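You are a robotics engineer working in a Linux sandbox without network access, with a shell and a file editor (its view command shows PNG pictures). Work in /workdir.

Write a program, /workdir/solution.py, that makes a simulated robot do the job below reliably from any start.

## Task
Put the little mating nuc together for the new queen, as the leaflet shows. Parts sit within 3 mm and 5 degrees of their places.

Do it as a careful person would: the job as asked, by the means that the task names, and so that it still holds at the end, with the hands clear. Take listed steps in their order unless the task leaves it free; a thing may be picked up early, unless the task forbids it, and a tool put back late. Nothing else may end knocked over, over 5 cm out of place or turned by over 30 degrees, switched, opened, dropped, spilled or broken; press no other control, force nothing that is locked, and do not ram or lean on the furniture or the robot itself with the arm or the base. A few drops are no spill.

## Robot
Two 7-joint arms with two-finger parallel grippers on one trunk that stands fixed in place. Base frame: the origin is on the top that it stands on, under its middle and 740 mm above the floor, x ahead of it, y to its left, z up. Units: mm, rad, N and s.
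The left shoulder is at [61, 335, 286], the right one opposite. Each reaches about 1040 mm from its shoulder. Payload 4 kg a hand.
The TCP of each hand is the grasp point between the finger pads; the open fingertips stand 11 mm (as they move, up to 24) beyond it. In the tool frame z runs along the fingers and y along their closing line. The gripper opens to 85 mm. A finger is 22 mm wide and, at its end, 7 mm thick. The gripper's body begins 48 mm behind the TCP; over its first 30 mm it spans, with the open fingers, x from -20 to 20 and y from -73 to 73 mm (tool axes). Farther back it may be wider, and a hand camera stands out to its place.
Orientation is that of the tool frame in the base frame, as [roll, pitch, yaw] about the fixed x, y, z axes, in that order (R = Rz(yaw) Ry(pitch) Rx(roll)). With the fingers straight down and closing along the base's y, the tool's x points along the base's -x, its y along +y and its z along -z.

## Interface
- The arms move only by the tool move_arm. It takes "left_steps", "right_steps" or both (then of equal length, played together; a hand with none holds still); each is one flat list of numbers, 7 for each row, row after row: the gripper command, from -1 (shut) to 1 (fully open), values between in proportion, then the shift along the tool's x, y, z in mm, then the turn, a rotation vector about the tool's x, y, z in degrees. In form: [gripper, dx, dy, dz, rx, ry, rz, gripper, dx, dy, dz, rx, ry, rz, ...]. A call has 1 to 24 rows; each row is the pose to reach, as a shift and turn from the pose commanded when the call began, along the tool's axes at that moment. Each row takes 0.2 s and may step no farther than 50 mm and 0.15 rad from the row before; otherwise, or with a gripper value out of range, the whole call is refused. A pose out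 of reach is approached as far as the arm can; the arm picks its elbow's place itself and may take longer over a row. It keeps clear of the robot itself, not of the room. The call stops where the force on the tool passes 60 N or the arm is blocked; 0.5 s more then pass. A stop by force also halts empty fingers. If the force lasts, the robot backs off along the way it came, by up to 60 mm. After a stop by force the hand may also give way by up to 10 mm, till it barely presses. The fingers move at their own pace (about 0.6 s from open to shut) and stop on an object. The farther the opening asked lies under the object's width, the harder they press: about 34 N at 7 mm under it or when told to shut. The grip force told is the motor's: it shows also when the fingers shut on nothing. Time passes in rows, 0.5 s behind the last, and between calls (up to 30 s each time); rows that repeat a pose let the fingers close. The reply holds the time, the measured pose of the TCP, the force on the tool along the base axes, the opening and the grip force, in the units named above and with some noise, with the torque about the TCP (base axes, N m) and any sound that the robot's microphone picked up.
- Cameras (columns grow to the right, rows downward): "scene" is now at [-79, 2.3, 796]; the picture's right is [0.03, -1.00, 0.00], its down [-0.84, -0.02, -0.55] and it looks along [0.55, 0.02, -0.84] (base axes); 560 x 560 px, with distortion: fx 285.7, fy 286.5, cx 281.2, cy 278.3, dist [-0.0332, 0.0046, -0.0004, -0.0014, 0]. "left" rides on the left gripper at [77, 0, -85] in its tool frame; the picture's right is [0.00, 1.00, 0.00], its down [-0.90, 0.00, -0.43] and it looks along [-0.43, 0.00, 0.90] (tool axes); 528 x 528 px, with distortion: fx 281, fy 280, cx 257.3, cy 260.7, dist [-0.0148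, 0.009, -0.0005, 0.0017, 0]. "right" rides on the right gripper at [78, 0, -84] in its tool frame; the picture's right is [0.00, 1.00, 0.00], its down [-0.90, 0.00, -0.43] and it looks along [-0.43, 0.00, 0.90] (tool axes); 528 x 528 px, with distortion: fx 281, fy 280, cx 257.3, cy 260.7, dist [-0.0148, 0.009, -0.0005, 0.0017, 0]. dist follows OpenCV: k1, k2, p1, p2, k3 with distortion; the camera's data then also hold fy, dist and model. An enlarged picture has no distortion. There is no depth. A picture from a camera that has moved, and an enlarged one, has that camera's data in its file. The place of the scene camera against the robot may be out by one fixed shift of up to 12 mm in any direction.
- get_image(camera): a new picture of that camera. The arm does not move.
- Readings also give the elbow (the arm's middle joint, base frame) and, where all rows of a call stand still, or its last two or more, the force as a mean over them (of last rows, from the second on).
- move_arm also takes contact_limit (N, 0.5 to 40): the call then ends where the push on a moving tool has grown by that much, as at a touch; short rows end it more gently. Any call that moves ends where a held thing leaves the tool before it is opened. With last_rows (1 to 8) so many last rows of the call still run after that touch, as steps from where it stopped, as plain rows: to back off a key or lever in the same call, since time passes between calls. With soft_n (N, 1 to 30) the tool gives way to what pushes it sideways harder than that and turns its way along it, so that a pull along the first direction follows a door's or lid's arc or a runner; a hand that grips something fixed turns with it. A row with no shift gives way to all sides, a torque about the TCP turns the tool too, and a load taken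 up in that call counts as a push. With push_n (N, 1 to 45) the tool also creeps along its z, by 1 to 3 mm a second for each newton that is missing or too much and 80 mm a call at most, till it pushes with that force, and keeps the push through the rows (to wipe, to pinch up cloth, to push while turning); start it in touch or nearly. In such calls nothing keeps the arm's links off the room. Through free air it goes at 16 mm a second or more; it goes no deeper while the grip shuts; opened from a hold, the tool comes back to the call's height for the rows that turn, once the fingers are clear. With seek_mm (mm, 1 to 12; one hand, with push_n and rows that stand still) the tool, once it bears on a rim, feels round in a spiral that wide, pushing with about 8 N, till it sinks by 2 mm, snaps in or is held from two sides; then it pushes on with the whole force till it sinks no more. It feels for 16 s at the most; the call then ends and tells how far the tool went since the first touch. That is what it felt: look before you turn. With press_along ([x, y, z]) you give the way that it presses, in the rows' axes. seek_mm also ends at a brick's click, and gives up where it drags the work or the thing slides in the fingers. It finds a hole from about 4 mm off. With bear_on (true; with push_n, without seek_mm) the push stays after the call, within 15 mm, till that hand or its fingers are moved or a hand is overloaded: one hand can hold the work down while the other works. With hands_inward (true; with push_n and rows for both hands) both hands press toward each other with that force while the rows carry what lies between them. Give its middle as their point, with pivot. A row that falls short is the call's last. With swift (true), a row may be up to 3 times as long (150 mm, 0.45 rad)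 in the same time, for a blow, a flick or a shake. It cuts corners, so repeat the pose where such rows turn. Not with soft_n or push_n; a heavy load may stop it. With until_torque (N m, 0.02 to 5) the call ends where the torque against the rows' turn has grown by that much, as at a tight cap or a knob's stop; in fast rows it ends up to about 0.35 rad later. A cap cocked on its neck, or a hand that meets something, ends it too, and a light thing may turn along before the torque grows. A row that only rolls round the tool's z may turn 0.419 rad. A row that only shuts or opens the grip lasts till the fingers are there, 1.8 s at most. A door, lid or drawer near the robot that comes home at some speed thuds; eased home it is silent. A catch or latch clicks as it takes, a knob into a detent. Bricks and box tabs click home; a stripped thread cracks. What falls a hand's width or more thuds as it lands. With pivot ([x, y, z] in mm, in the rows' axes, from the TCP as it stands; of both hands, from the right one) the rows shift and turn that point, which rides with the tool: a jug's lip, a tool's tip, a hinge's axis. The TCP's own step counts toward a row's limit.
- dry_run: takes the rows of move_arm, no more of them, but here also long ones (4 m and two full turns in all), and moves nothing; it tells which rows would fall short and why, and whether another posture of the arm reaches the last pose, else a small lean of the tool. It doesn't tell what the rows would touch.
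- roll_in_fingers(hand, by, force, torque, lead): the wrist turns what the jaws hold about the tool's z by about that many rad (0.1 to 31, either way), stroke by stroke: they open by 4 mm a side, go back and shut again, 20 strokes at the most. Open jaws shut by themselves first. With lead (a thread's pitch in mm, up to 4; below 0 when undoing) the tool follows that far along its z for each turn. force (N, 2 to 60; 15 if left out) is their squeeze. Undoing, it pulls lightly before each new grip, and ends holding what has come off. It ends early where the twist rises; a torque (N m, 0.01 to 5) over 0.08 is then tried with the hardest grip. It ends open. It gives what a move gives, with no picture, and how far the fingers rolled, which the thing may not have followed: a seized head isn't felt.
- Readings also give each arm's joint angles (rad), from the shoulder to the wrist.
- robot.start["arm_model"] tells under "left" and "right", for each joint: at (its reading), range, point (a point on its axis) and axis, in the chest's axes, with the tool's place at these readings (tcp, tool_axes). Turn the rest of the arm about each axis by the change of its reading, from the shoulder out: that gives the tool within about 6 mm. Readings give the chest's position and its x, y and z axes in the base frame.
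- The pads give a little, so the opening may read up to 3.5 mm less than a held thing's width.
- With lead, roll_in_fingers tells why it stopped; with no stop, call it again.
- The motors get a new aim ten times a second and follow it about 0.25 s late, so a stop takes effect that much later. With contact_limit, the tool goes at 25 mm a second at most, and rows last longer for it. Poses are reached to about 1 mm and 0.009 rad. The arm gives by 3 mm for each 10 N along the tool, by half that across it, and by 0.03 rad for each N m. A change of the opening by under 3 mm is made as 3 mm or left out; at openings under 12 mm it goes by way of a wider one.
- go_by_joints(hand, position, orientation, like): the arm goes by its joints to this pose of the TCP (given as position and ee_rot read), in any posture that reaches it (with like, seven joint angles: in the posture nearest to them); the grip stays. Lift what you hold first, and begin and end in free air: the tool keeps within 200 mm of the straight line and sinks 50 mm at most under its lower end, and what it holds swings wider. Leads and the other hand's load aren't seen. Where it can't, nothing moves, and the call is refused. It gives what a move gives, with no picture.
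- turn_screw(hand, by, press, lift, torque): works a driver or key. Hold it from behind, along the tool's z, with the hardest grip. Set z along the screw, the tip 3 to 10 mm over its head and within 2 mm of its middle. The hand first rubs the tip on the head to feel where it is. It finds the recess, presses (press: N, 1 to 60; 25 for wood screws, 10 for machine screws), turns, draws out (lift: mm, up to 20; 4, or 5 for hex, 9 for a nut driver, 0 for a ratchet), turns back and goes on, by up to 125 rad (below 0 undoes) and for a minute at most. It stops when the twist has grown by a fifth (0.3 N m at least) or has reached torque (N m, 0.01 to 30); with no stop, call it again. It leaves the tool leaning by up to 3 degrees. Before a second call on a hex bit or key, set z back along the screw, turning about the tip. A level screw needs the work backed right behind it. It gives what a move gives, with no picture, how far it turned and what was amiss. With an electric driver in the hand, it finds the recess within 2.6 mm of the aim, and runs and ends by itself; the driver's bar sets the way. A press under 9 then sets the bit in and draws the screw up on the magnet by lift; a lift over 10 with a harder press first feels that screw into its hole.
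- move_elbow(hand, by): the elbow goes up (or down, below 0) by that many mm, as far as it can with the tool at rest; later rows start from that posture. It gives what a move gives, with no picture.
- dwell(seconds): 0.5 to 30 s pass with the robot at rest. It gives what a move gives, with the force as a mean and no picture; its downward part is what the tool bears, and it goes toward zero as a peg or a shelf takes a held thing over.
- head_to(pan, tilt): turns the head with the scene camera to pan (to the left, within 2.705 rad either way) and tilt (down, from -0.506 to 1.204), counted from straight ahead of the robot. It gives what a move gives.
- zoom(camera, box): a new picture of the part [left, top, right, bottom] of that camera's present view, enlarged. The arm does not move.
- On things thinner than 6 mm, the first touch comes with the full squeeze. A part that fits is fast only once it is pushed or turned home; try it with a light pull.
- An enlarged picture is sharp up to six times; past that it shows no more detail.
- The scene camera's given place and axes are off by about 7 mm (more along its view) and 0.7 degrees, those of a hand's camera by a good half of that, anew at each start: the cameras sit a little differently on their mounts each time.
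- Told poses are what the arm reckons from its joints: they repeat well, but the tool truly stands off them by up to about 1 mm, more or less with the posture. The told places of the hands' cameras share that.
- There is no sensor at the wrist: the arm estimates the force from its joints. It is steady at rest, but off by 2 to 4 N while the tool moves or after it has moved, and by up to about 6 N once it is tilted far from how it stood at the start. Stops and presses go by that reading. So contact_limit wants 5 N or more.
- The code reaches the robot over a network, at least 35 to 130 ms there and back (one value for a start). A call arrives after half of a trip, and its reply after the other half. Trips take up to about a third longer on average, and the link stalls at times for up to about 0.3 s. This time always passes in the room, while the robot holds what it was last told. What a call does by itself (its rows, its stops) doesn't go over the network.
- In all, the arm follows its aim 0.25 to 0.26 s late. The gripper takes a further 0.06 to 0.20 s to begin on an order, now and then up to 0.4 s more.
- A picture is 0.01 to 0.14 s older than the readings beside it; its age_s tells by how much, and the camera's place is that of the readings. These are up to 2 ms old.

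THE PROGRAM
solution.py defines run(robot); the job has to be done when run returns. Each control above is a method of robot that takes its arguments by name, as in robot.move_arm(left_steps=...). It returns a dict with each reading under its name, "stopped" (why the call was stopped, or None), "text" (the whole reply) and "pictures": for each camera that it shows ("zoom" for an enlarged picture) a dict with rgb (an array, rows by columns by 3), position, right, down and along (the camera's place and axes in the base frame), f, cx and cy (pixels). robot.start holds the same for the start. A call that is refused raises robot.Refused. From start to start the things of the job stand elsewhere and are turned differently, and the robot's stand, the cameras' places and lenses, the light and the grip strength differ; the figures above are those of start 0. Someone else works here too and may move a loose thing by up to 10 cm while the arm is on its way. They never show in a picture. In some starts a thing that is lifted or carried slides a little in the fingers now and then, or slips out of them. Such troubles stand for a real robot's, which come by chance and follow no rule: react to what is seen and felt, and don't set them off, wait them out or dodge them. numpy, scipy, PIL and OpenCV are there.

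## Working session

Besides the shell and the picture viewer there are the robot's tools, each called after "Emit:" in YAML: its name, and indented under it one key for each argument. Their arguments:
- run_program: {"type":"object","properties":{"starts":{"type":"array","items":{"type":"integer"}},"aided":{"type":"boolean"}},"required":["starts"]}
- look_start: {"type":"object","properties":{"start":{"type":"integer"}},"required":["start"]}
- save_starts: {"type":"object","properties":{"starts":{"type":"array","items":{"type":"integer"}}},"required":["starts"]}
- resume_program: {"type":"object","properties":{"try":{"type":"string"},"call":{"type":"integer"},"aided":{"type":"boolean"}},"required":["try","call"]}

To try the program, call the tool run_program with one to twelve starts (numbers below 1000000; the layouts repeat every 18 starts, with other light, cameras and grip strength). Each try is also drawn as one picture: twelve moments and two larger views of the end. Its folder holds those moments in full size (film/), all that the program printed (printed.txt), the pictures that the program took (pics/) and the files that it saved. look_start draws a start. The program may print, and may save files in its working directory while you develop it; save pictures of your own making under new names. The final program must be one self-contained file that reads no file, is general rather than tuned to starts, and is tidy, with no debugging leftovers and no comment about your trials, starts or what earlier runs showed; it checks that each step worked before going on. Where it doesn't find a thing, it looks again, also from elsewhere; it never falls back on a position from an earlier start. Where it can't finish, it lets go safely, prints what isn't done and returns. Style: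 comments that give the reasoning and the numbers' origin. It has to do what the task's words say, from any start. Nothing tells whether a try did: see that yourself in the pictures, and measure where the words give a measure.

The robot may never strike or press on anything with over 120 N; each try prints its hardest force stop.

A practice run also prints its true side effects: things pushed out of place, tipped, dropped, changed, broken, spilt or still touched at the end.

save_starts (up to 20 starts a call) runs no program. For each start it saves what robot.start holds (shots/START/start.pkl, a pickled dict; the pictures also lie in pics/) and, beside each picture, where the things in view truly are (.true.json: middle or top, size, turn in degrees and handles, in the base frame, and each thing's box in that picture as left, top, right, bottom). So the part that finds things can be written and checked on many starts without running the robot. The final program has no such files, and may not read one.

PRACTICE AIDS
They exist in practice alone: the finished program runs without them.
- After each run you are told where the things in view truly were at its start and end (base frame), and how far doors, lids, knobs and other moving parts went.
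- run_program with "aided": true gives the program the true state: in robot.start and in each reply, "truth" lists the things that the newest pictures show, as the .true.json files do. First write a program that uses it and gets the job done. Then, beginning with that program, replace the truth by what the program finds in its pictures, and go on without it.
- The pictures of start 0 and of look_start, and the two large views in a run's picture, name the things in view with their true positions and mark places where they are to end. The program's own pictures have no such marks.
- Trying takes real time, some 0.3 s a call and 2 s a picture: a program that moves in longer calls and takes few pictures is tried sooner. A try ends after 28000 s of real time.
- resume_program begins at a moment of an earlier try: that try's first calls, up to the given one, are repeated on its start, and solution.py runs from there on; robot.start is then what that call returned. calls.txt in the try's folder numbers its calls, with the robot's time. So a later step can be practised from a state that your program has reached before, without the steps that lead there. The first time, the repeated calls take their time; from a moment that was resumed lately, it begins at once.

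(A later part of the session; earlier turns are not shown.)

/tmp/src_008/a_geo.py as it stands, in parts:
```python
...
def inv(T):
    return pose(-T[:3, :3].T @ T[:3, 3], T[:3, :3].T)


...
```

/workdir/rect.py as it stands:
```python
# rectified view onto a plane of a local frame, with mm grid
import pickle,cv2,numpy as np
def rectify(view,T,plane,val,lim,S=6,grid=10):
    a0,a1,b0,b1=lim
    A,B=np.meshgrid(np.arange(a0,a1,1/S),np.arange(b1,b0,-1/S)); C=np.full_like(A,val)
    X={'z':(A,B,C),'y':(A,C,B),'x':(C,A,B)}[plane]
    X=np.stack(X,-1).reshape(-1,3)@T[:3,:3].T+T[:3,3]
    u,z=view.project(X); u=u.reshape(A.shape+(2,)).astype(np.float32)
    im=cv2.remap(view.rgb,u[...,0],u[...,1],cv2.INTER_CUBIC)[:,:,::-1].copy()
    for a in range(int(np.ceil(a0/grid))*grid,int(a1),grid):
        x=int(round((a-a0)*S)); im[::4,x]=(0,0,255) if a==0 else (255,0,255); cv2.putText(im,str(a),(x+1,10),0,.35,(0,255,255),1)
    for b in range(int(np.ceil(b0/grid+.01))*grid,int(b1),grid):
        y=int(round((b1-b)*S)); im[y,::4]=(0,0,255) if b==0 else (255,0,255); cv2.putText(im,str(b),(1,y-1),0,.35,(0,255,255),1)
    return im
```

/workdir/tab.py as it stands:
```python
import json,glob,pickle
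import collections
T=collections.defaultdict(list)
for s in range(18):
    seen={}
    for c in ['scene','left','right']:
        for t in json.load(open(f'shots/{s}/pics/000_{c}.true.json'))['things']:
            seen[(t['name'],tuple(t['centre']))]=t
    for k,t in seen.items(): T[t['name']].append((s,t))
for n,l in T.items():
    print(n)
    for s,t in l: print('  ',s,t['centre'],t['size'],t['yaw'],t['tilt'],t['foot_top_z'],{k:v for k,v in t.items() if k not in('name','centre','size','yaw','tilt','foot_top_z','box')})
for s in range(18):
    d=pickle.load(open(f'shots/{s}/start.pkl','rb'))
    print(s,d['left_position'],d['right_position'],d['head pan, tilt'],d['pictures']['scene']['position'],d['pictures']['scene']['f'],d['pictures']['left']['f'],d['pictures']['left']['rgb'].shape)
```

```bash
cd /workdir; python tab.py | awk '/^[a-z]/{p=($0 ~ /slide|plug|cork|roof|crown/)} p' | head -116 | cut -c1-110
```

```text
entrance slide
   0 [525.0, -157.0, 7.0] [48.0, 24.0, 74.0] 33.0 79 [-12.0, 26.0] {}
   1 [492.0, -132.0, 46.0] [48.0, 24.0, 74.0] 45.0 2 [8.0, 83.0] {}
   2 [329.0, -67.0, 12.0] [48.0, 24.0, 74.0] 145.0 70 [-11.0, 36.0] {}
   3 [579.0, 22.0, 13.0] [48.0, 24.0, 74.0] 84.0 88 [-9.0, 35.0] {}
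   4 [426.0, -241.0, 7.0] [48.0, 24.0, 74.0] 12.0 79 [-12.0, 26.0] {}
   5 [346.0, -344.0, 7.0] [48.0, 24.0, 74.0] 112.0 79 [-12.0, 26.0] {}
   6 [339.0, -89.0, 12.0] [48.0, 24.0, 74.0] 23.0 70 [-11.0, 36.0] {}
   7 [591.0, -95.0, 46.0] [48.0, 24.0, 74.0] 90.0 2 [8.0, 83.0] {}
   8 [484.0, -188.0, 7.0] [48.0, 24.0, 74.0] 103.0 79 [-12.0, 26.0] {}
   9 [424.0, -85.0, 12.0] [48.0, 24.0, 74.0] -71.0 70 [-11.0, 36.0] {}
   10 [327.0, -106.0, 12.0] [48.0, 24.0, 74.0] -49.0 70 [-11.0, 36.0] {}
   11 [585.0, -76.0, 16.0] [48.0, 24.0, 74.0] 59.0 97 [0.0, 33.0] {}
   12 [438.0, -96.0, 12.0] [48.0, 24.0, 74.0] 153.0 70 [-11.0, 36.0] {}
   13 [594.0, -38.0, 21.0] [48.0, 24.0, 74.0] 104.0 89 [7.0, 35.0] {}
   14 [633.0, -66.0, 9.0] [48.0, 24.0, 74.0] -137.0 62 [-19.0, 36.0] {}
   15 [505.0, -171.0, 12.0] [48.0, 24.0, 74.0] -48.0 71 [-19.0, 42.0] {}
   16 [618.0, 138.0, 13.0] [48.0, 24.0, 74.0] 138.0 89 [-9.0, 35.0] {}
   17 [607.0, -115.0, 17.0] [48.0, 24.0, 74.0] 106.0 97 [-3.0, 38.0] {}
vent slide
   0 [540.0, -24.0, 13.0] [48.0, 24.0, 74.0] -34.0 71 [-11.0, 38.0] {}
   1 [545.0, -79.0, 46.0] [48.0, 24.0, 74.0] 45.0 2 [8.0, 83.0] {}
   2 [503.0, -47.0, 17.0] [48.0, 24.0, 74.0] 159.0 76 [-11.0, 44.0] {}
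   3 [503.0, 51.0, 46.0] [48.0, 24.0, 74.0] 135.0 2 [8.0, 83.0] {}
   4 [512.0, -21.0, 12.0] [48.0, 24.0, 74.0] -10.0 70 [-11.0, 36.0] {}
   5 [503.0, -33.0, 18.0] [48.0, 24.0, 74.0] 51.0 84 [3.0, 34.0] {}
   6 [489.0, -63.0, 15.0] [48.0, 24.0, 74.0] 6.0 74 [-11.0, 42.0] {}
   7 [546.0, 10.0, 22.0] [48.0, 24.0, 74.0] -19.0 90 [-4.0, 48.0] {}
   8 [498.0, -64.0, 20.0] [48.0, 24.0, 74.0] 165.0 89 [8.0, 33.0] {}
   9 [538.0, 108.0, 12.0] [48.0, 24.0, 74.0] 2.0 70 [-11.0, 36.0] {}
   10 [545.0, -79.0, 46.0] [48.0, 24.0, 74.0] 45.0 2 [8.0, 83.0] {}
   11 [534.0, 97.0, 12.0] [48.0, 24.0, 74.0] 89.0 70 [-11.0, 36.0] {}
   12 [432.0, 194.0, 12.0] [48.0, 24.0, 74.0] -82.0 70 [-11.0, 36.0] {}
   13 [509.0, -38.0, 21.0] [48.0, 24.0, 74.0] -175.0 89 [8.0, 33.0] {}
   14 [588.0, 89.0, 46.0] [48.0, 24.0, 74.0] 91.0 2 [8.0, 83.0] {}
   15 [545.0, -79.0, 46.0] [48.0, 24.0, 74.0] 45.0 2 [8.0, 83.0] {}
   16 [445.0, 204.0, 12.0] [48.0, 24.0, 74.0] 120.0 70 [-11.0, 36.0] {}
   17 [525.0, -9.0, 12.0] [48.0, 24.0, 74.0] 147.0 70 [-11.0, 36.0] {}
crown board
   0 [727.0, 157.0, 28.0] [200.0, 120.0, 17.0] 45.0 0 [19.0, 36.0] {}
   1 [727.0, 157.0, 28.0] [200.0, 120.0, 17.0] 45.0 0 [19.0, 36.0] {}
   2 [727.0, 157.0, 28.0] [200.0, 120.0, 17.0] 45.0 0 [19.0, 36.0] {}
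   3 [267.0, 232.0, 28.0] [200.0, 120.0, 17.0] 135.0 0 [19.0, 36.0] {}
   4 [730.0, 177.0, 28.0] [200.0, 120.0, 17.0] 45.0 0 [19.0, 36.0] {}
   5 [727.0, 157.0, 28.0] [200.0, 120.0, 17.0] 45.0 0 [19.0, 36.0] {}
   6 [735.0, 167.0, 28.0] [200.0, 120.0, 17.0] 47.0 0 [19.0, 36.0] {}
   7 [553.0, 275.0, 28.0] [200.0, 120.0, 17.0] 90.0 0 [19.0, 36.0] {}
   8 [727.0, 157.0, 28.0] [200.0, 120.0, 17.0] 45.0 0 [19.0, 36.0] {}
   9 [553.0, 375.0, 28.0] [200.0, 120.0, 17.0] 90.0 0 [19.0, 36.0] {}
   10 [727.0, 157.0, 28.0] [200.0, 120.0, 17.0] 45.0 0 [19.0, 36.0] {}
   11 [727.0, 157.0, 28.0] [200.0, 120.0, 17.0] 45.0 0 [19.0, 36.0] {}
   12 [551.0, 381.0, 28.0] [200.0, 120.0, 17.0] 91.0 0 [19.0, 36.0] {}
   13 [731.0, 176.0, 28.0] [200.0, 120.0, 17.0] 46.0 0 [19.0, 36.0] {}
   14 [544.0, 383.0, 28.0] [200.0, 120.0, 17.0] 91.0 0 [19.0, 36.0] {}
   15 [727.0, 157.0, 28.0] [200.0, 120.0, 17.0] 45.0 0 [19.0, 36.0] {}
   16 [553.0, 375.0, 28.0] [200.0, 120.0, 17.0] 90.0 0 [19.0, 36.0] {}
   17 [553.0, 275.0, 28.0] [200.0, 120.0, 17.0] 90.0 0 [19.0, 36.0] {}
cell plug
   0 [590.0, -25.0, 28.0] [24.0, 24.0, 33.0] 45.0 0 [11.0, 44.0] {}
   1 [590.0, -25.0, 28.0] [24.0, 24.0, 33.0] 45.0 0 [11.0, 44.0] {}
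   2 [564.0, 7.0, 19.0] [24.0, 24.0, 33.0] 46.0 72 [-1.0, 40.0] {}
   3 [449.0, 96.0, 28.0] [24.0, 24.0, 33.0] 135.0 0 [11.0, 44.0] {}
   4 [560.0, 18.0, 26.0] [24.0, 24.0, 33.0] -86.0 0 [9.0, 42.0] {}
   5 [590.0, -25.0, 28.0] [24.0, 24.0, 33.0] 45.0 0 [11.0, 44.0] {}
   6 [544.0, -46.0, 26.0] [24.0, 24.0, 33.0] -27.0 0 [9.0, 42.0] {}
   7 [530.0, 97.0, 26.0] [24.0, 24.0, 33.0] -128.0 0 [9.0, 42.0] {}
   8 [537.0, -6.0, 26.0] [24.0, 24.0, 33.0] 170.0 0 [9.0, 42.0] {}
   9 [520.0, 168.0, 26.0] [24.0, 24.0, 33.0] -38.0 0 [9.0, 42.0] {}
   10 [549.0, 1.0, 26.0] [24.0, 24.0, 33.0] -12.0 0 [9.0, 42.0] {}
   11 [590.0, -25.0, 28.0] [24.0, 24.0, 33.0] 45.0 0 [11.0, 44.0] {}
   12 [564.0, 171.0, 26.0] [24.0, 24.0, 33.0] -74.0 0 [9.0, 42.0] {}
   13 [567.0, 1.0, 26.0] [24.0, 24.0, 33.0] -47.0 0 [9.0, 42.0] {}
   14 [546.0, 87.0, 26.0] [24.0, 24.0, 33.0] -19.0 0 [9.0, 42.0] {}
   15 [590.0, -25.0, 28.0] [24.0, 24.0, 33.0] 45.0 0 [11.0, 44.0] {}
   16 [529.0, 182.0, 26.0] [24.0, 24.0, 33.0] 126.0 0 [9.0, 42.0] {}
   17 [585.0, 50.0, 28.0] [24.0, 24.0, 33.0] 90.0 0 [11.0, 44.0] {}
feed hole cork
   0 [639.0, 23.0, 33.0] [34.0, 34.0, 22.0] 45.0 0 [22.0, 44.0] {}
   1 [639.0, 23.0, 33.0] [34.0, 34.0, 22.0] 45.0 0 [22.0, 44.0] {}
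   2 [639.0, 23.0, 33.0] [34.0, 34.0, 22.0] 45.0 0 [22.0, 44.0] {}
   3 [401.0, 144.0, 33.0] [34.0, 34.0, 22.0] 135.0 0 [22.0, 44.0] {}
   4 [643.0, 43.0, 33.0] [34.0, 34.0, 22.0] 45.0 0 [22.0, 44.0] {}
   5 [639.0, 23.0, 33.0] [34.0, 34.0, 22.0] 45.0 0 [22.0, 44.0] {}
   6 [652.0, 29.0, 33.0] [34.0, 34.0, 22.0] 47.0 0 [22.0, 44.0] {}
   7 [585.0, 118.0, 33.0] [34.0, 34.0, 22.0] 90.0 0 [22.0, 44.0] {}
   8 [639.0, 23.0, 33.0] [34.0, 34.0, 22.0] 45.0 0 [22.0, 44.0] {}
   9 [585.0, 218.0, 33.0] [34.0, 34.0, 22.0] 90.0 0 [22.0, 44.0] {}
   10 [639.0, 23.0, 33.0] [34.0, 34.0, 22.0] 45.0 0 [22.0, 44.0] {}
   11 [639.0, 23.0, 33.0] [34.0, 34.0, 22.0] 45.0 0 [22.0, 44.0] {}
   12 [586.0, 224.0, 33.0] [34.0, 34.0, 22.0] 91.0 0 [22.0, 44.0] {}
   13 [645.0, 41.0, 33.0] [34.0, 34.0, 22.0] 46.0 0 [22.0, 44.0] {}
   14 [579.0, 227.0, 33.0] [34.0, 34.0, 22.0] 91.0 0 [22.0, 44.0] {}
   15 [639.0, 23.0, 33.0] [34.0, 34.0, 22.0] 45.0 0 [22.0, 44.0] {}
   16 [585.0, 218.0, 33.0] [34.0, 34.0, 22.0] 90.0 0 [22.0, 44.0] {}
   17 [585.0, 118.0, 33.0] [34.0, 34.0, 22.0] 90.0 0 [22.0, 44.0] {}
nuc roof
   0 [637.0, 296.0, 36.0] [230.0, 150.0, 53.0] 41.0 0 [9.0, 62.0] {}
   1 [609.0, 274.0, 36.0] [230.0, 150.0, 53.0] 45.0 0 [9.0, 62.0] {}
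   2 [610.0, 274.0, 36.0] [230.0, 150.0, 53.0] 45.0 0 [9.0, 62.0] {}
   3 [150.0, 115.0, 36.0] [230.0, 150.0, 53.0] 135.0 0 [9.0, 62.0] {}
   4 [612.0, 294.0, 36.0] [230.0, 150.0, 53.0] 45.0 0 [9.0, 62.0] {}
   5 [610.0, 274.0, 36.0] [230.0, 150.0, 53.0] 45.0 0 [9.0, 62.0] {}
   6 [668.0, 324.0, 36.0] [230.0, 150.0, 53.0] -128.0 0 [9.0, 62.0] {}
   7 [387.0, 275.0, 36.0] [230.0, 150.0, 53.0] 90.0 0 [9.0, 62.0] {}
   8 [610.0, 274.0, 36.0] [230.0, 150.0, 53.0] 45.0 0 [9.0, 62.0] {}
   9 [395.0, 382.0, 36.0] [230.0, 150.0, 53.0] 93.0 0 [9.0, 62.0] {}
   10 [609.0, 274.0, 36.0] [230.0, 150.0, 53.0] 45.0 0 [9.0, 62.0] {}
   11 [610.0, 274.0, 36.0] [230.0, 150.0, 53.0] 45.0 0 [9.0, 62.0] {}
   12 [385.0, 377.0, 36.0] [230.0, 150.0, 53.0] 91.0 0 [9.0, 62.0] {}
   13 [612.0, 291.0, 36.0] [230.0, 150.0, 53.0] 46.0 0 [9.0, 62.0] {}
   14 [378.0, 380.0, 36.0] [230.0, 150.0, 53.0] 91.0 0 [9.0, 62.0] {}
   15 [610.0, 274.0, 36.0] [230.0, 150.0, 53.0] 45.0 0 [9.0, 62.0] {}
   16 [387.0, 375.0, 36.0] [230.0, 150.0, 53.0] 90.0 0 [9.0, 62.0] {}
   17 [387.0, 275.0, 36.0] [230.0, 150.0, 53.0] 90.0 0 [9.0, 62.0] {}
```

```bash
cd /workdir; sed -n 26,34p runs/008_start2/calls.txt | cut -c1-300; cat t22.py; cat x1.py | head -40
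```

```text
26 87.5 s move_arm
27 87.6 s zoom
28 88.4 s move_arm
29 89.2 s move_arm
30 90.2 s move_arm
31 91.0 s move_arm
32 91.7 s move_arm
33 93.3 s move_arm
34 94.3 s move_arm
from rp import *
R=Run('008_start2'); ims=[]; nom=None
for n in (97,98,100,103):
    v=R.view(n); L=v.before; part=[t for t in L if t.held][0]
    if nom is None: nom=part.T
    part.T=nom
    ims.append(label(overlay(v,[part],[t for t in L if t.T is not None],1.5),str(n)))
montage(ims,2)

TRIES = 3
_run = run
def _show(job, part, dists=(260,)):
    job.find(part); job.pick(part)
    arm = job.arms[part.holder]; other = job.other(arm); job.park(other)
    def tool(side, y, roll, down):
        return shift(470, y * side, 330) @ turn(EX, -side * (90 - down)) @ turn(EZ, roll) @ DOWN
    for roll in (0, 180, 90, -90):
        T = tool(arm.side, 90, roll, 10); way = job.route(arm, T)
        if way:
            job.travel(arm, T, way[0]); break
    mid = apply(part.place(job.tools()), part.shape.middle)
    job.look(None, mid, part.shape.radius + 40)
    n = 0
    for down, yaw in ((10, 0), (50, 0), (10, 35), (10, -35)):
        for roll in (0, 180, 90, -90):
            T = turn(EZ, yaw) @ tool(other.side, 0, roll, down)
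            sight = apply(T @ turn(EY, -13.5), EZ) - T[:3, 3]
            T[:3, 3] = mid - 270 * sight - T[:3, :3] @ other.eye[:3, 3]
            way = other.might_reach(T) and job.route(other, T)
            if way:
                job.travel(other, T, way[0]); job.look(other, mid, part.shape.radius + 25); break
    job.park(other)
def run(robot):
    st = int(os.getcwd().split("start")[-1])
    if st not in (3, 11):
        return _run(robot)
    job = Job(robot); job.survey()
    if st == 3:
        part = job.steps[6][0]; _show(job, part); arm = job.arms[part.holder]
        seat, rows = job.plan_entry(arm, part)
        job.travel(arm, rows[-1], rows); eye = job.onlooker(arm, part, seat) or arm
        job.sight(eye, part); job.shift_to(arm, job.at_stop(seat, part.stops[1], part.T))
        job.sight(eye, part); job.shift_to(arm, job.at_stop(seat, part.stops[1], part.T))
        job.feel_to(arm, job.at_stop(seat, (0, 0, -15), part.T), mm=3); job.sight(eye, part)
        job.let_go(arm, part, 22); job.sight(eye, part)
    else:
        for part in [job.steps[4][0]] + job.steps[5]:
            if part.shape is not CROWN:
```

```bash
cd /workdir; cat > t23.py <<'E'
from dev import *
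import re
# is the commanded pose persistent? chain: cmd_k = cmd_{k-1} @ inv(meas_{k-1}) @ goal_k ; only positions known for goal, orientation of goal approximated by measured
for s in (0,1,2,13):
    E={'l':[],'r':[]}
    for l in open(f'runs/008_start{s}/log.txt'):
        m=re.match(r'#\d+ t\d+ (.) (\S+) n=(\d+) \((.*?)\|(.*?)\) err \[(.*?)\] (\S+)',l)
        if m: E[m[1]].append((m[2].split('<')[0],np.array(m[6].split(),float),'STOP' in l,np.array(m[4].split(),float)))
    for h in E:
        L=E[h]; a=[];b=[]
        for p,q in zip(L,L[1:]):
            if not p[2] and not q[2] and q[0] in('shift_to','jaws','feel_to') and p[0] in('shift_to','jaws','feel_to'): a.append(p[1]); b.append(q[1])
        a,b=np.array(a),np.array(b)
        if len(a)>10: print(s,h,len(a),'sd',a.std(0),'mean',a.mean(0),'corr',[round(np.corrcoef(a[:,i],b[:,i])[0,1],2) for i in range(3)])
        for k in ('shift_to','jaws','feel_to','travel','rise_to'):
            e=np.array([x[1] for x in L if x[0]==k and not x[2]])
            if len(e)>5: print('     ',k,len(e),e.mean(0),e.std(0))
E
OMP_NUM_THREADS=1 python t23.py; grep -n "commanded\|aim" -r runs/008_start2/printed.txt | head; ls runs/002_start1 runs/005_start1 | head -30
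```

```text
0 l 38 sd [0.41 0.8  0.68] mean [-0.05  0.37  0.11] corr [np.float64(-0.24), np.float64(-0.28), np.float64(-0.16)]
      shift_to 29 [-0.01  0.44  0.05] [0.44 0.9  0.51]
      feel_to 9 [-0.26  0.04  0.36] [0.29 0.34 1.02]
      travel 45 [-0.2   0.21  0.21] [0.95 0.85 0.81]
      travel 13 [ 0.15  0.42 -0.09] [1.25 1.01 0.65]
1 l 68 sd [0.43 0.53 0.58] mean [ 0.03  0.15 -0.  ] corr [np.float64(-0.19), np.float64(-0.19), np.float64(-0.53)]
      shift_to 49 [ 0.08  0.18 -0.02] [0.44 0.59 0.56]
      jaws 6 [-0.07  0.3  -0.57] [0.43 0.35 0.56]
      feel_to 19 [-0.12  0.09  0.08] [0.44 0.36 0.62]
      travel 20 [-0.23  0.4  -0.2 ] [0.91 0.9  0.99]
1 r 374 sd [0.46 0.94 0.53] mean [ 0.09  0.5  -0.03] corr [np.float64(-0.39), np.float64(-0.31), np.float64(-0.45)]
      shift_to 307 [ 0.09  0.62 -0.05] [0.46 0.98 0.52]
      jaws 10 [-0.1   0.69 -0.49] [0.54 0.82 0.7 ]
      feel_to 102 [-0.01  0.12  0.12] [0.45 0.66 0.58]
      travel 28 [ 0.03  0.9  -0.2 ] [0.52 1.28 0.63]
      rise_to 38 [ 0.24  0.77 -0.15] [0.69 0.89 0.5 ]
2 l 396 sd [0.52 0.5  0.5 ] mean [-0.07  0.08 -0.03] corr [np.float64(-0.33), np.float64(-0.32), np.float64(-0.45)]
      shift_to 336 [-0.1   0.08 -0.01] [0.53 0.52 0.46]
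      jaws 20 [-0.4   0.11 -0.25] [0.47 0.51 0.62]
      feel_to 96 [-0.03  0.12 -0.05] [0.42 0.42 0.66]
      travel 50 [-0.31  0.29  0.05] [0.91 0.86 0.76]
      rise_to 39 [-0.19  0.35  0.13] [0.61 0.57 0.75]
2 r 70 sd [0.37 0.41 0.55] mean [-0.07  0.03  0.02] corr [np.float64(-0.36), np.float64(-0.36), np.float64(-0.61)]
      shift_to 52 [-0.1   0.02 -0.01] [0.4  0.43 0.53]
      jaws 10 [-0.26 -0.01 -0.28] [0.26 0.11 0.55]
      feel_to 18 [0.04 0.12 0.04] [0.32 0.35 0.64]
      travel 33 [-0.12  0.14  0.13] [0.88 0.98 0.7 ]
13 l 68 sd [0.54 0.53 0.54] mean [ 0.14 -0.1   0.09] corr [np.float64(-0.27), np.float64(-0.11), np.float64(-0.58)]
      shift_to 50 [ 0.22 -0.11  0.07] [0.55 0.58 0.43]
      jaws 6 [-0.08 -0.07 -0.3 ] [0.35 0.5  0.62]
      feel_to 19 [-0.02 -0.08  0.17] [0.41 0.32 0.74]
      travel 24 [ 0.21 -0.32 -0.24] [1.3  1.11 1.32]
13 r 144 sd [0.84 1.05 0.46] mean [ 0.38 -0.45 -0.  ] corr [np.float64(-0.24), np.float64(-0.21), np.float64(-0.27)]
      shift_to 120 [ 0.44 -0.52  0.01] [0.9  1.12 0.44]
      feel_to 40 [ 0.18 -0.02  0.51] [0.4  0.42 1.07]
      travel 23 [ 0.56 -0.59 -0.27] [1.18 1.09 0.86]
      rise_to 18 [-0.06 -0.4  -1.12] [0.74 0.92 1.28]
runs/002_start1:
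pics

runs/005_start1:
calls.txt
cr.pkl
cr.png
cr_w.pkl
cr_w.png
ex.pkl
ex.png
ex2.pkl
ex2.png
ex2_w.pkl
ex2_w.png
ex3.pkl
ex3.png
ex3_w.pkl
ex3_w.png
ex_w.pkl
ex_w.png
fe.pkl
fe.png
fe_w.pkl
fe_w.png
film
film.png
fr.pkl
fr.png
fr_w.pkl
```

```bash
cd /workdir; grep "^#[0-9]* t" runs/008_start1/log.txt | awk -F'[# ]' '$2>=398 && $2<=440' | sed 's/<[a-z_<]* / /' | cut -c1-150
```

```text
#398 t453 r feel_to n=6 (600.6 -0.8 117.2|179.6 1.3 -45.8) err [-0.3  0.4  0.2] 0.06 F [ 0.5  2.  -0.4] o14.0  
#399 t454 r feel_to n=3 (600.6 -0.7 113.0|179.7 1.3 -45.8) err [ 0.   0.1 -0.2] 0.08 F [ 0.2  1.6 -0.7] o14.0  
#401 t456 r rise_to n=6 (600.5 -0.6 165.2|179.7 1.3 -45.8) err [ 0.1  2.1 -0.3] 0.20 F [-0.2  1.  -0.7] o14.0  
#403 t458 r shift_to n=1 (601.3 0.2 165.1|-179.6 1.3 -45.8) err [ 0.4  1.4 -0.2] 0.37 F [ 0.7  1.5 -1. ] o14.0  
#404 t458 r shift_to n=1 (601.5 -0.6 165.4|-179.6 1.3 -45.8) err [0.6 0.6 0.1] 0.37 F [ 0.3  1.7 -1.4] o14.0  
#405 t459 r shift_to n=1 (600.6 -1.8 165.3|179.7 1.3 -45.8) err [-0.3 -0.6  0. ] 0.33 F [-0.2  1.7 -2.7] o14.0  
#406 t460 r feel_to n=2 (600.3 -0.5 159.6|-179.9 0.9 -45.8) err [-0.1  0.2  0.3] 0.40 F [ 0.5  1.6 -1.4] o14.0  
#409 t462 r shift_to n=1 (600.8 1.9 158.1|180.0 1.0 -45.8) err [ 0.3  2.5 -0.7] 0.39 F [-1.4  1.  -1.7] o14.0  
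#410 t463 r shift_to n=1 (600.1 -0.7 159.2|179.9 1.7 -45.3) err [-0.4 -0.1  0.4] 0.48 F [ 0.4  0.5 -1.4] o14.0  
#411 t464 r shift_to n=1 (601.2 -0.4 157.9|179.6 1.3 -45.8) err [ 0.7  0.2 -0.9] 0.31 F [ 0.4 -0.2 -0.7] o14.0  
#412 t465 r feel_to n=5 (600.4 -0.5 147.0|-179.7 1.4 -45.3) err [-0.1  0.2  1.2] 0.52 F [ 0.6  0.6 -1.1] o14.0  
#414 t467 r shift_to n=1 (600.3 1.2 145.7|179.9 1.0 -45.8) err [ 0.   2.  -0.3] 0.40 F [ 1.   1.  -0.6] o14.0  
#415 t468 r shift_to n=1 (600.6 -1.1 145.5|179.9 1.7 -46.3) err [ 0.3 -0.3 -0.5] 0.55 F [ 1.9  2.  -2.5] o14.0  
#416 t468 r shift_to n=1 (600.7 -0.8 145.7|179.9 1.0 -45.8) err [ 0.4  0.  -0.3] 0.39 F [ 1.1  1.2 -2.1] o14.0  
#417 t470 r feel_to n=6 (600.3 -0.7 117.5|179.9 1.0 -45.8) err [-0.4  0.1  0.5] 0.00 F [-0.2  0.3 -2.1] o14.0  
#418 t472 r feel_to n=3 (600.7 -0.5 113.7|179.9 1.0 -45.8) err [0.4 0.2 0.2] 0.00 F [-0.3  0.1 -1.8] o14.0  
#420 t474 r rise_to n=6 (599.9 -0.8 165.3|180.0 1.0 -45.8) err [-0.4  2.  -0.1] 0.20 F [-0.4  0.8 -1.6] o14.0  
#422 t476 r shift_to n=1 (601.9 1.1 164.1|-179.8 1.4 -45.8) err [ 0.9  2.2 -0.9] 0.21 F [-1.1  0.7 -2.5] o14.0  
#423 t476 r shift_to n=1 (601.0 -1.4 166.3|-179.7 1.4 -45.8) err [-0.  -0.3  1.3] 0.32 F [-1.3  0.  -2.3] o14.0  
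#424 t477 r shift_to n=1 (600.6 -1.1 164.5|179.5 1.3 -45.8) err [-0.4 -0.  -0.5] 0.50 F [-0.8  0.4 -1. ] o14.0  
#425 t478 r feel_to n=2 (601.7 -1.1 159.0|-180.0 0.9 -45.8) err [ 0.2  0.5 -0. ] 0.39 F [-0.1  0.8 -0.5] o14.0  
#428 t480 r shift_to n=1 (601.8 0.0 159.0|-179.7 1.3 -45.8) err [0.5 1.7 0.3] 0.43 F [-0.2  1.  -1. ] o14.0  
#429 t481 r shift_to n=1 (601.5 -1.6 158.7|179.9 1.7 -45.8) err [ 0.2  0.1 -0. ] 0.25 F [ 0.   1.2 -1. ] o14.0  
#430 t481 r shift_to n=1 (601.4 -1.7 158.6|179.9 1.6 -45.3) err [ 0.1  0.  -0.1] 0.45 F [ 0.1  1.6 -0.8] o14.0  
#431 t483 r feel_to n=5 (601.1 -2.0 145.2|179.9 1.7 -45.8) err [-0.2 -0.2 -0.5] 0.25 F [-0.1  1.2 -2.7] o14.0  
#433 t485 r shift_to n=1 (601.8 0.7 145.8|-179.7 1.3 -45.8) err [0.3 2.8 0. ] 0.46 F [ 0.4  1.  -2.2] o14.0  
#434 t485 r shift_to n=1 (601.5 -3.3 145.5|179.9 1.7 -46.3) err [-0.  -1.2 -0.3] 0.37 F [ 1.   2.2 -2.5] o14.0  
#435 t486 r shift_to n=1 (601.0 -1.3 145.8|179.9 1.6 -45.8) err [-0.5  0.8  0. ] 0.20 F [ 0.6  1.8 -2.2] o14.0  
#436 t488 r feel_to n=6 (601.5 -1.3 116.8|179.9 1.6 -45.8) err [0.5 0.  0. ] 0.00 F [-0.9  1.3 -1.9] o14.0  
#437 t489 r feel_to n=3 (601.8 -1.3 113.5|179.9 1.6 -45.8) err [0.3 0.  0.7] 0.00 F [-0.6  2.  -2.3] o14.0  
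#439 t492 r rise_to n=6 (601.4 -1.1 165.2|-180.0 1.6 -45.8) err [-0.2  2.1  0. ] 0.23 F [-0.3  0.7 -2.2] o14.0  
```

```bash
cd /workdir; sed -i "s/l=re.sub(r'\\\\(\[^)\]\*\\\\) ','',l,1)/l=re.sub(r'\\\\([^)]*\\\\) ','',l,count=1)/" lg.py; python lg.py 008_start7 1-3 40 2>/dev/null| cut -c1-260; python lg.py 008_start13 1-3 30 2>/dev/null| cut -c1-260;  python lg.py 008_start0 1-3 50 2>/dev/null| cut -c1-260; grep "best feeder\|leaflet" runs/008_start7/log.txt | head -5 | cut -c1-200
```

```text
feeder v18l v19l
 best feeder inspect 0.09 0.01 0.00 0.00 (225.5 159.2 64.8|-83.9 5.2 -169.9)
 best feeder inspect 0.11 0.10 (225.7 159.4 68.5|83.5 -6.8 10.5) v20l v21l
 best feeder spot 0.17 0.13 0.06 0.02 0.01 0.00 (191.5 131.3 45.6|-24.1 -31.1 29.3) v22l v23l
 best feeder inspect 0.06 0.01 0.00 0.00 (192.1 127.9 45.9|-19.4 -32.6 21.7)
 best feeder inspect 0.07 0.05 (192.8 124.8 45.7|-20.9 -32.2 20.9) v24l v25l
 best feeder inspect 0.18 0.01 0.00 0.00 (206.8 168.2 49.6|-35.7 -82.7 123.7)
 best feeder inspect 0.21 0.20 (209.1 168.2 50.2|3.5 84.1 -88.8)
!!!! Trouble('there is no way to take the feeder and put it in')

feeder v26l v27l
 best feeder inspect 0.34 0.08 0.00 0.00 (207.5 169.3 38.4|25.6 74.4 -65.9)
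 best feeder inspect 0.36 0.31 (209.0 169.8 40.6|34.9 72.8 -56.2)
!!!! Trouble('there is no way to take the feeder and put it in')

feeder v28l v29l
 best feeder inspect 0.43 0.13 0.12 0.11 (213.4 164.8 35.9|59.4 75.4 -32.1)
 best feeder inspect 0.45 0.40 (213.5 164.8 35.3|57.1 76.4 -34.5)
!!!! Trouble('there is no way to take the feeder and put it in')


feeder v18r v19r
 best feeder inspect 0.50 0.02 0.01 0.00 (151.7 -61.3 8.5|2.1 -15.1 -50.5)
 best feeder inspect 0.49 0.48 (151.7 -61.3 8.5|2.1 -15.1 -50.5)
== plan feeder left w 12 28 cost 0.5 (4.3 0.0 88.0|180.0 12.0 0.0) lean 4 0.1s
#66 t135 l travel n=16 err [-1.6 0.5 0.7] 0.21 F [-0.7 0.2 1.5] o28.1  v20l 0.56 d0.8 (151.9 -61.9 8.4|1.9 -15.5 -50.4) inbody (-289.9 92.6 -0.8|1.9 -15.3 -98.8)
#73 t142 l feel_to n=5 err [-0.7 0.7 4.3] 0.26 F [-0.7 1. 1.8] o28.1 STOP 5
#74 t143 l close_on n=3 err [ 0.8 -0.3 0.5] 0.39 F [-0.4 1.9 1.3] o28.1 
!!!! Trouble('the left hand got no proper grip on the feeder')

feeder v21l v22l
 best feeder inspect 0.05 0.03 0.03 0.00 (146.3 -69.4 12.2|-2.4 -19.8 -46.8)
 best feeder inspect 0.05 0.04 (143.3 -68.0 9.7|-2.3 -19.2 -47.3) v23l v24r
 best feeder spot 0.48 0.43 0.19 0.18 0.05 0.01 (117.7 -34.0 74.9|179.8 0.2 117.5) v25r v26r
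 best feeder inspect 0.46 0.03 0.02 0.01 (117.1 -33.1 74.4|179.9 -0.2 117.4)
 best feeder inspect 0.46 0.45 (117.1 -33.1 74.4|179.9 -0.2 117.4)
!!!! Trouble('there is no way to take the feeder and put it in')

feeder v27r v28r
 best feeder inspect 0.45 0.42 0.06 0.01 (117.9 -33.6 0.4|0.2 -0.4 -62.6)
 best feeder inspect 0.46 0.44 (117.9 -33.7 0.4|0.2 -0.4 -62.6)
== plan feeder left w 12 28 cost 0.0 (0.0 0.0 88.5|180.0 0.0 0.0) lean 0 0.3s
#93 t181 l travel n=18 err [ 1.8 0.4 -0.6] 0.17 F [0.5 0.1 0.3] o28.1  v29l 0.39 d0.3 (117.7 -33.6 0.3|0.1 -0.2 -62.6) inbody (-291.5 136.9 -8.7|0.1 -0.1 -111.0)
#100 t187 l feel_to n=5 err [-0.8 -0.1 0.3] 0.10 F [-1.1 2.4 1.1] o28.1 
#102 t189 l jaws n=1 err [-0.1 0. -0.1] 0.06 F [-1.4 2.2 0.5] o12.1 
#103 t191 l feel_to n=4 err [0.1 0. 0.2] 0.00 F [ 1.5 0.2 -1.1] o12.1 
#104 t192 l travel n=3 err [-0.1 0.3 0. ] 0.06 F [-1.4 0.3 -2.9] o12.1  v30l 0.44 d1.6 slid (1.6 0.1 0.5|-0.0 -0.5 -0.0) inbody (-292.0 137.6 60.7|-0.2 0.4 -110.9)
#106 t196 l travel n=12 err [ 0.7 -2.5 1.8] 0.43 F [-0.1 1.4 -1.8] o12.1  v31r 0.42 d2.3 slid (0.9 1.8 -0.6|0.0 -0.0 -0.1) inbody (62.3 -0.5 132.9|0.1 -0.1 179.9) |b 0.43 d0.6
#111 t205 l feel_to n=6 err [-0.2 0.5 -0.1] 0.16 F [ 2.2 0.8 -0.4] o12.1  v32r v33r 0.40 d1.8 slid (1.2 3.2 -0.0|-0.0 -0.6 0.0) inbody (63.8 1.7 102.4|0.1 0.5 179.9) |b 0.41 d0.3
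#117 t211 l feel_to n=6 err [-0. -0. -0.9] 0.22 F [-0.3 0.5 -1.5] o12.1  v34r 0.36 d1.7 slid (1.4 1.6 -0.2|0.0 -0.4 0.0) inbody (62.3 -1.7 85.2|0.1 -0.4 179.9) |b 0.45 d0.1

feeder
== plan feeder left w 12 28 cost 0.0 (0.0 0.0 88.5|180.0 0.0 0.0) lean 0 0.1s
#76 t149 l travel n=9 err [-1.4 1.7 -0.1] 0.49 F [ 1.1 -1.8 2.4] o28.2  v20l 0.53 d7.0 (215.8 -109.6 7.3|0.6 -0.2 -111.2) inbody (-276.5 32.2 2.2|-0.3 -0.1 -156.3)
#78 t150 l travel n=1 err [0.9 0.1 1. ] 0.11 F [-0.2 -1.3 2. ] o28.2  v21l 0.51 d0.8 (215.8 -110.4 7.2|0.7 -0.3 -111.1) inbody (-277.0 31.6 2.1|-0.3 -0.2 -156.2)
#83 t154 l feel_to n=5 err [-0. 0.2 -0.5] 0.36 F [-0.2 -1.9 2.6] o28.2 
#87 t158 l jaws n=1 err [-0.1 0.2 -0.3] 0.11 F [-0.9 -1. 2. ] o12.2 
#88 t159 l feel_to n=4 err [-0.5 -0.7 0. ] 0.11 F [-0.9 -2.3 -2.6] o12.2 
#89 t160 l travel n=1 err [0.4 0.3 0.4] 0.16 F [-0.7 -2.5 -1.6] o12.2  v22l 0.56 d2.7 slid (-1.6 -1.7 -0.4|-0.1 -0.3 -0.1) inbody (-274.9 29.6 27.4|-0.3 -0.4 -156.3)
#91 t163 l travel n=12 err [-56.2 -46.8 -0.2] 5.25 F [-0.8 -2.4 1.4] o0.0 STOP exc
!!!! Trouble('the feeder has left the fingers')

feeder v23l v24l
 best feeder spot 0.10 0.07 0.05 0.04 0.00 0.00 (308.5 -5.3 178.8|-147.5 8.2 -43.1) v25l v26l
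 best feeder inspect 0.11 0.08 0.08 0.02 (343.8 1.5 121.6|3.1 0.7 56.0)
 best feeder inspect 0.08 0.06 (345.2 0.5 121.4|-2.3 -0.7 -123.9) v27l v28l
 best feeder inspect 0.05 0.00 0.00 0.00 (366.0 -17.6 160.6|93.4 14.4 -124.8)
 best feeder inspect 0.11 0.05 (365.4 -17.8 162.2|-94.0 -14.6 55.6) v29r v30r v31r v32l v33l v34l v35s
 best feeder spot 0.54 0.24 0.09 0.05 0.02 0.01 (350.1 3.8 116.4|0.4 0.4 56.6) v36l v37l
 best feeder inspect 0.05 0.05 0.05 0.00 (349.5 2.7 121.4|-1.0 2.9 56.6)
 best feeder inspect 0.05 0.05 (349.5 2.7 121.4|-1.0 3.0 56.6) v38l v39l
 best feeder inspect 0.20 0.06 0.02 0.02 (329.6 -28.9 172.7|107.6 -51.5 132.7)
 best feeder inspect 0.22 0.21 (329.5 -28.5 174.1|108.0 -52.6 132.1)
!!!! Trouble('there is no way to take the feeder and put it in')

feeder v40l v41l
 best feeder inspect 0.10 0.02 0.01 0.00 (330.5 -31.3 171.3|115.7 -50.5 126.6)
 best feeder inspect 0.15 0.09 (333.3 -34.6 167.0|-114.5 48.4 -51.9) v42l v43l
 best feeder spot 0.28 0.21 0.10 0.05 0.04 0.01 (357.1 0.4 110.0|-0.3 -3.2 -123.1) v44l v45l
 best feeder inspect 0.14 0.09 0.06 0.05 (324.7 -35.5 158.9|-147.2 -74.7 26.1)
 best feeder inspect 0.05 0.05 (322.8 -34.1 158.8|178.7 79.5 -124.6) v46l v47l
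 best feeder inspect 0.03 0.01 0.00 0.00 (347.9 -0.6 122.0|-1.3 -2.5 -122.1)
 best feeder inspect 0.04 0.02 (347.3 0.0 122.2|1.8 0.9 56.3) v48r v49r v50r v51l v52l v53l v54s
 best feeder spot 0.48 0.45 0.41 0.23 0.12 0.09 (350.0 3.7 118.4|1.4 -0.5 56.5) v55l v56l
 best feeder inspect 0.15 0.06 0.00 0.00 (376.6 43.5 152.6|113.5 -76.6 -52.0)
 best feeder inspect 0.15 0.14 (376.4 43.6 152.6|113.4 -76.5 -51.7) v57l v58l
 best feeder inspect 0.04 0.03 0.00 0.00 (346.8 2.2 123.7|-3.3 -0.4 -121.8)
 best feeder inspect 0.04 0.04 (346.4 1.8 123.5|-3.4 -0.8 -121.8)
!!!! Trouble('the feeder is nowhere to be seen')

   best board/leaflet survey 0.12 0.10 (465.8 4.6 -0.4|0.1 -0.0 89.8)
   best board/leaflet survey 0.09 0.06 (463.4 -2.8 0.3|-0.1 -0.1 89.7)
   best board/leaflet survey 0.31 0.12 (159.7 -108.9 0.2|0.0 0.0 87.7)
   best feeder spot<survey 0.13 0.12 0.11 0.10 0.06 0.03 (223.4 160.9 60.8|-86.2 0.6 -171.3)
   best feeder inspect<find 0.09 0.01 0.00 0.00 (225.5 159.2 64.8|-83.9 5.2 -169.9)
```

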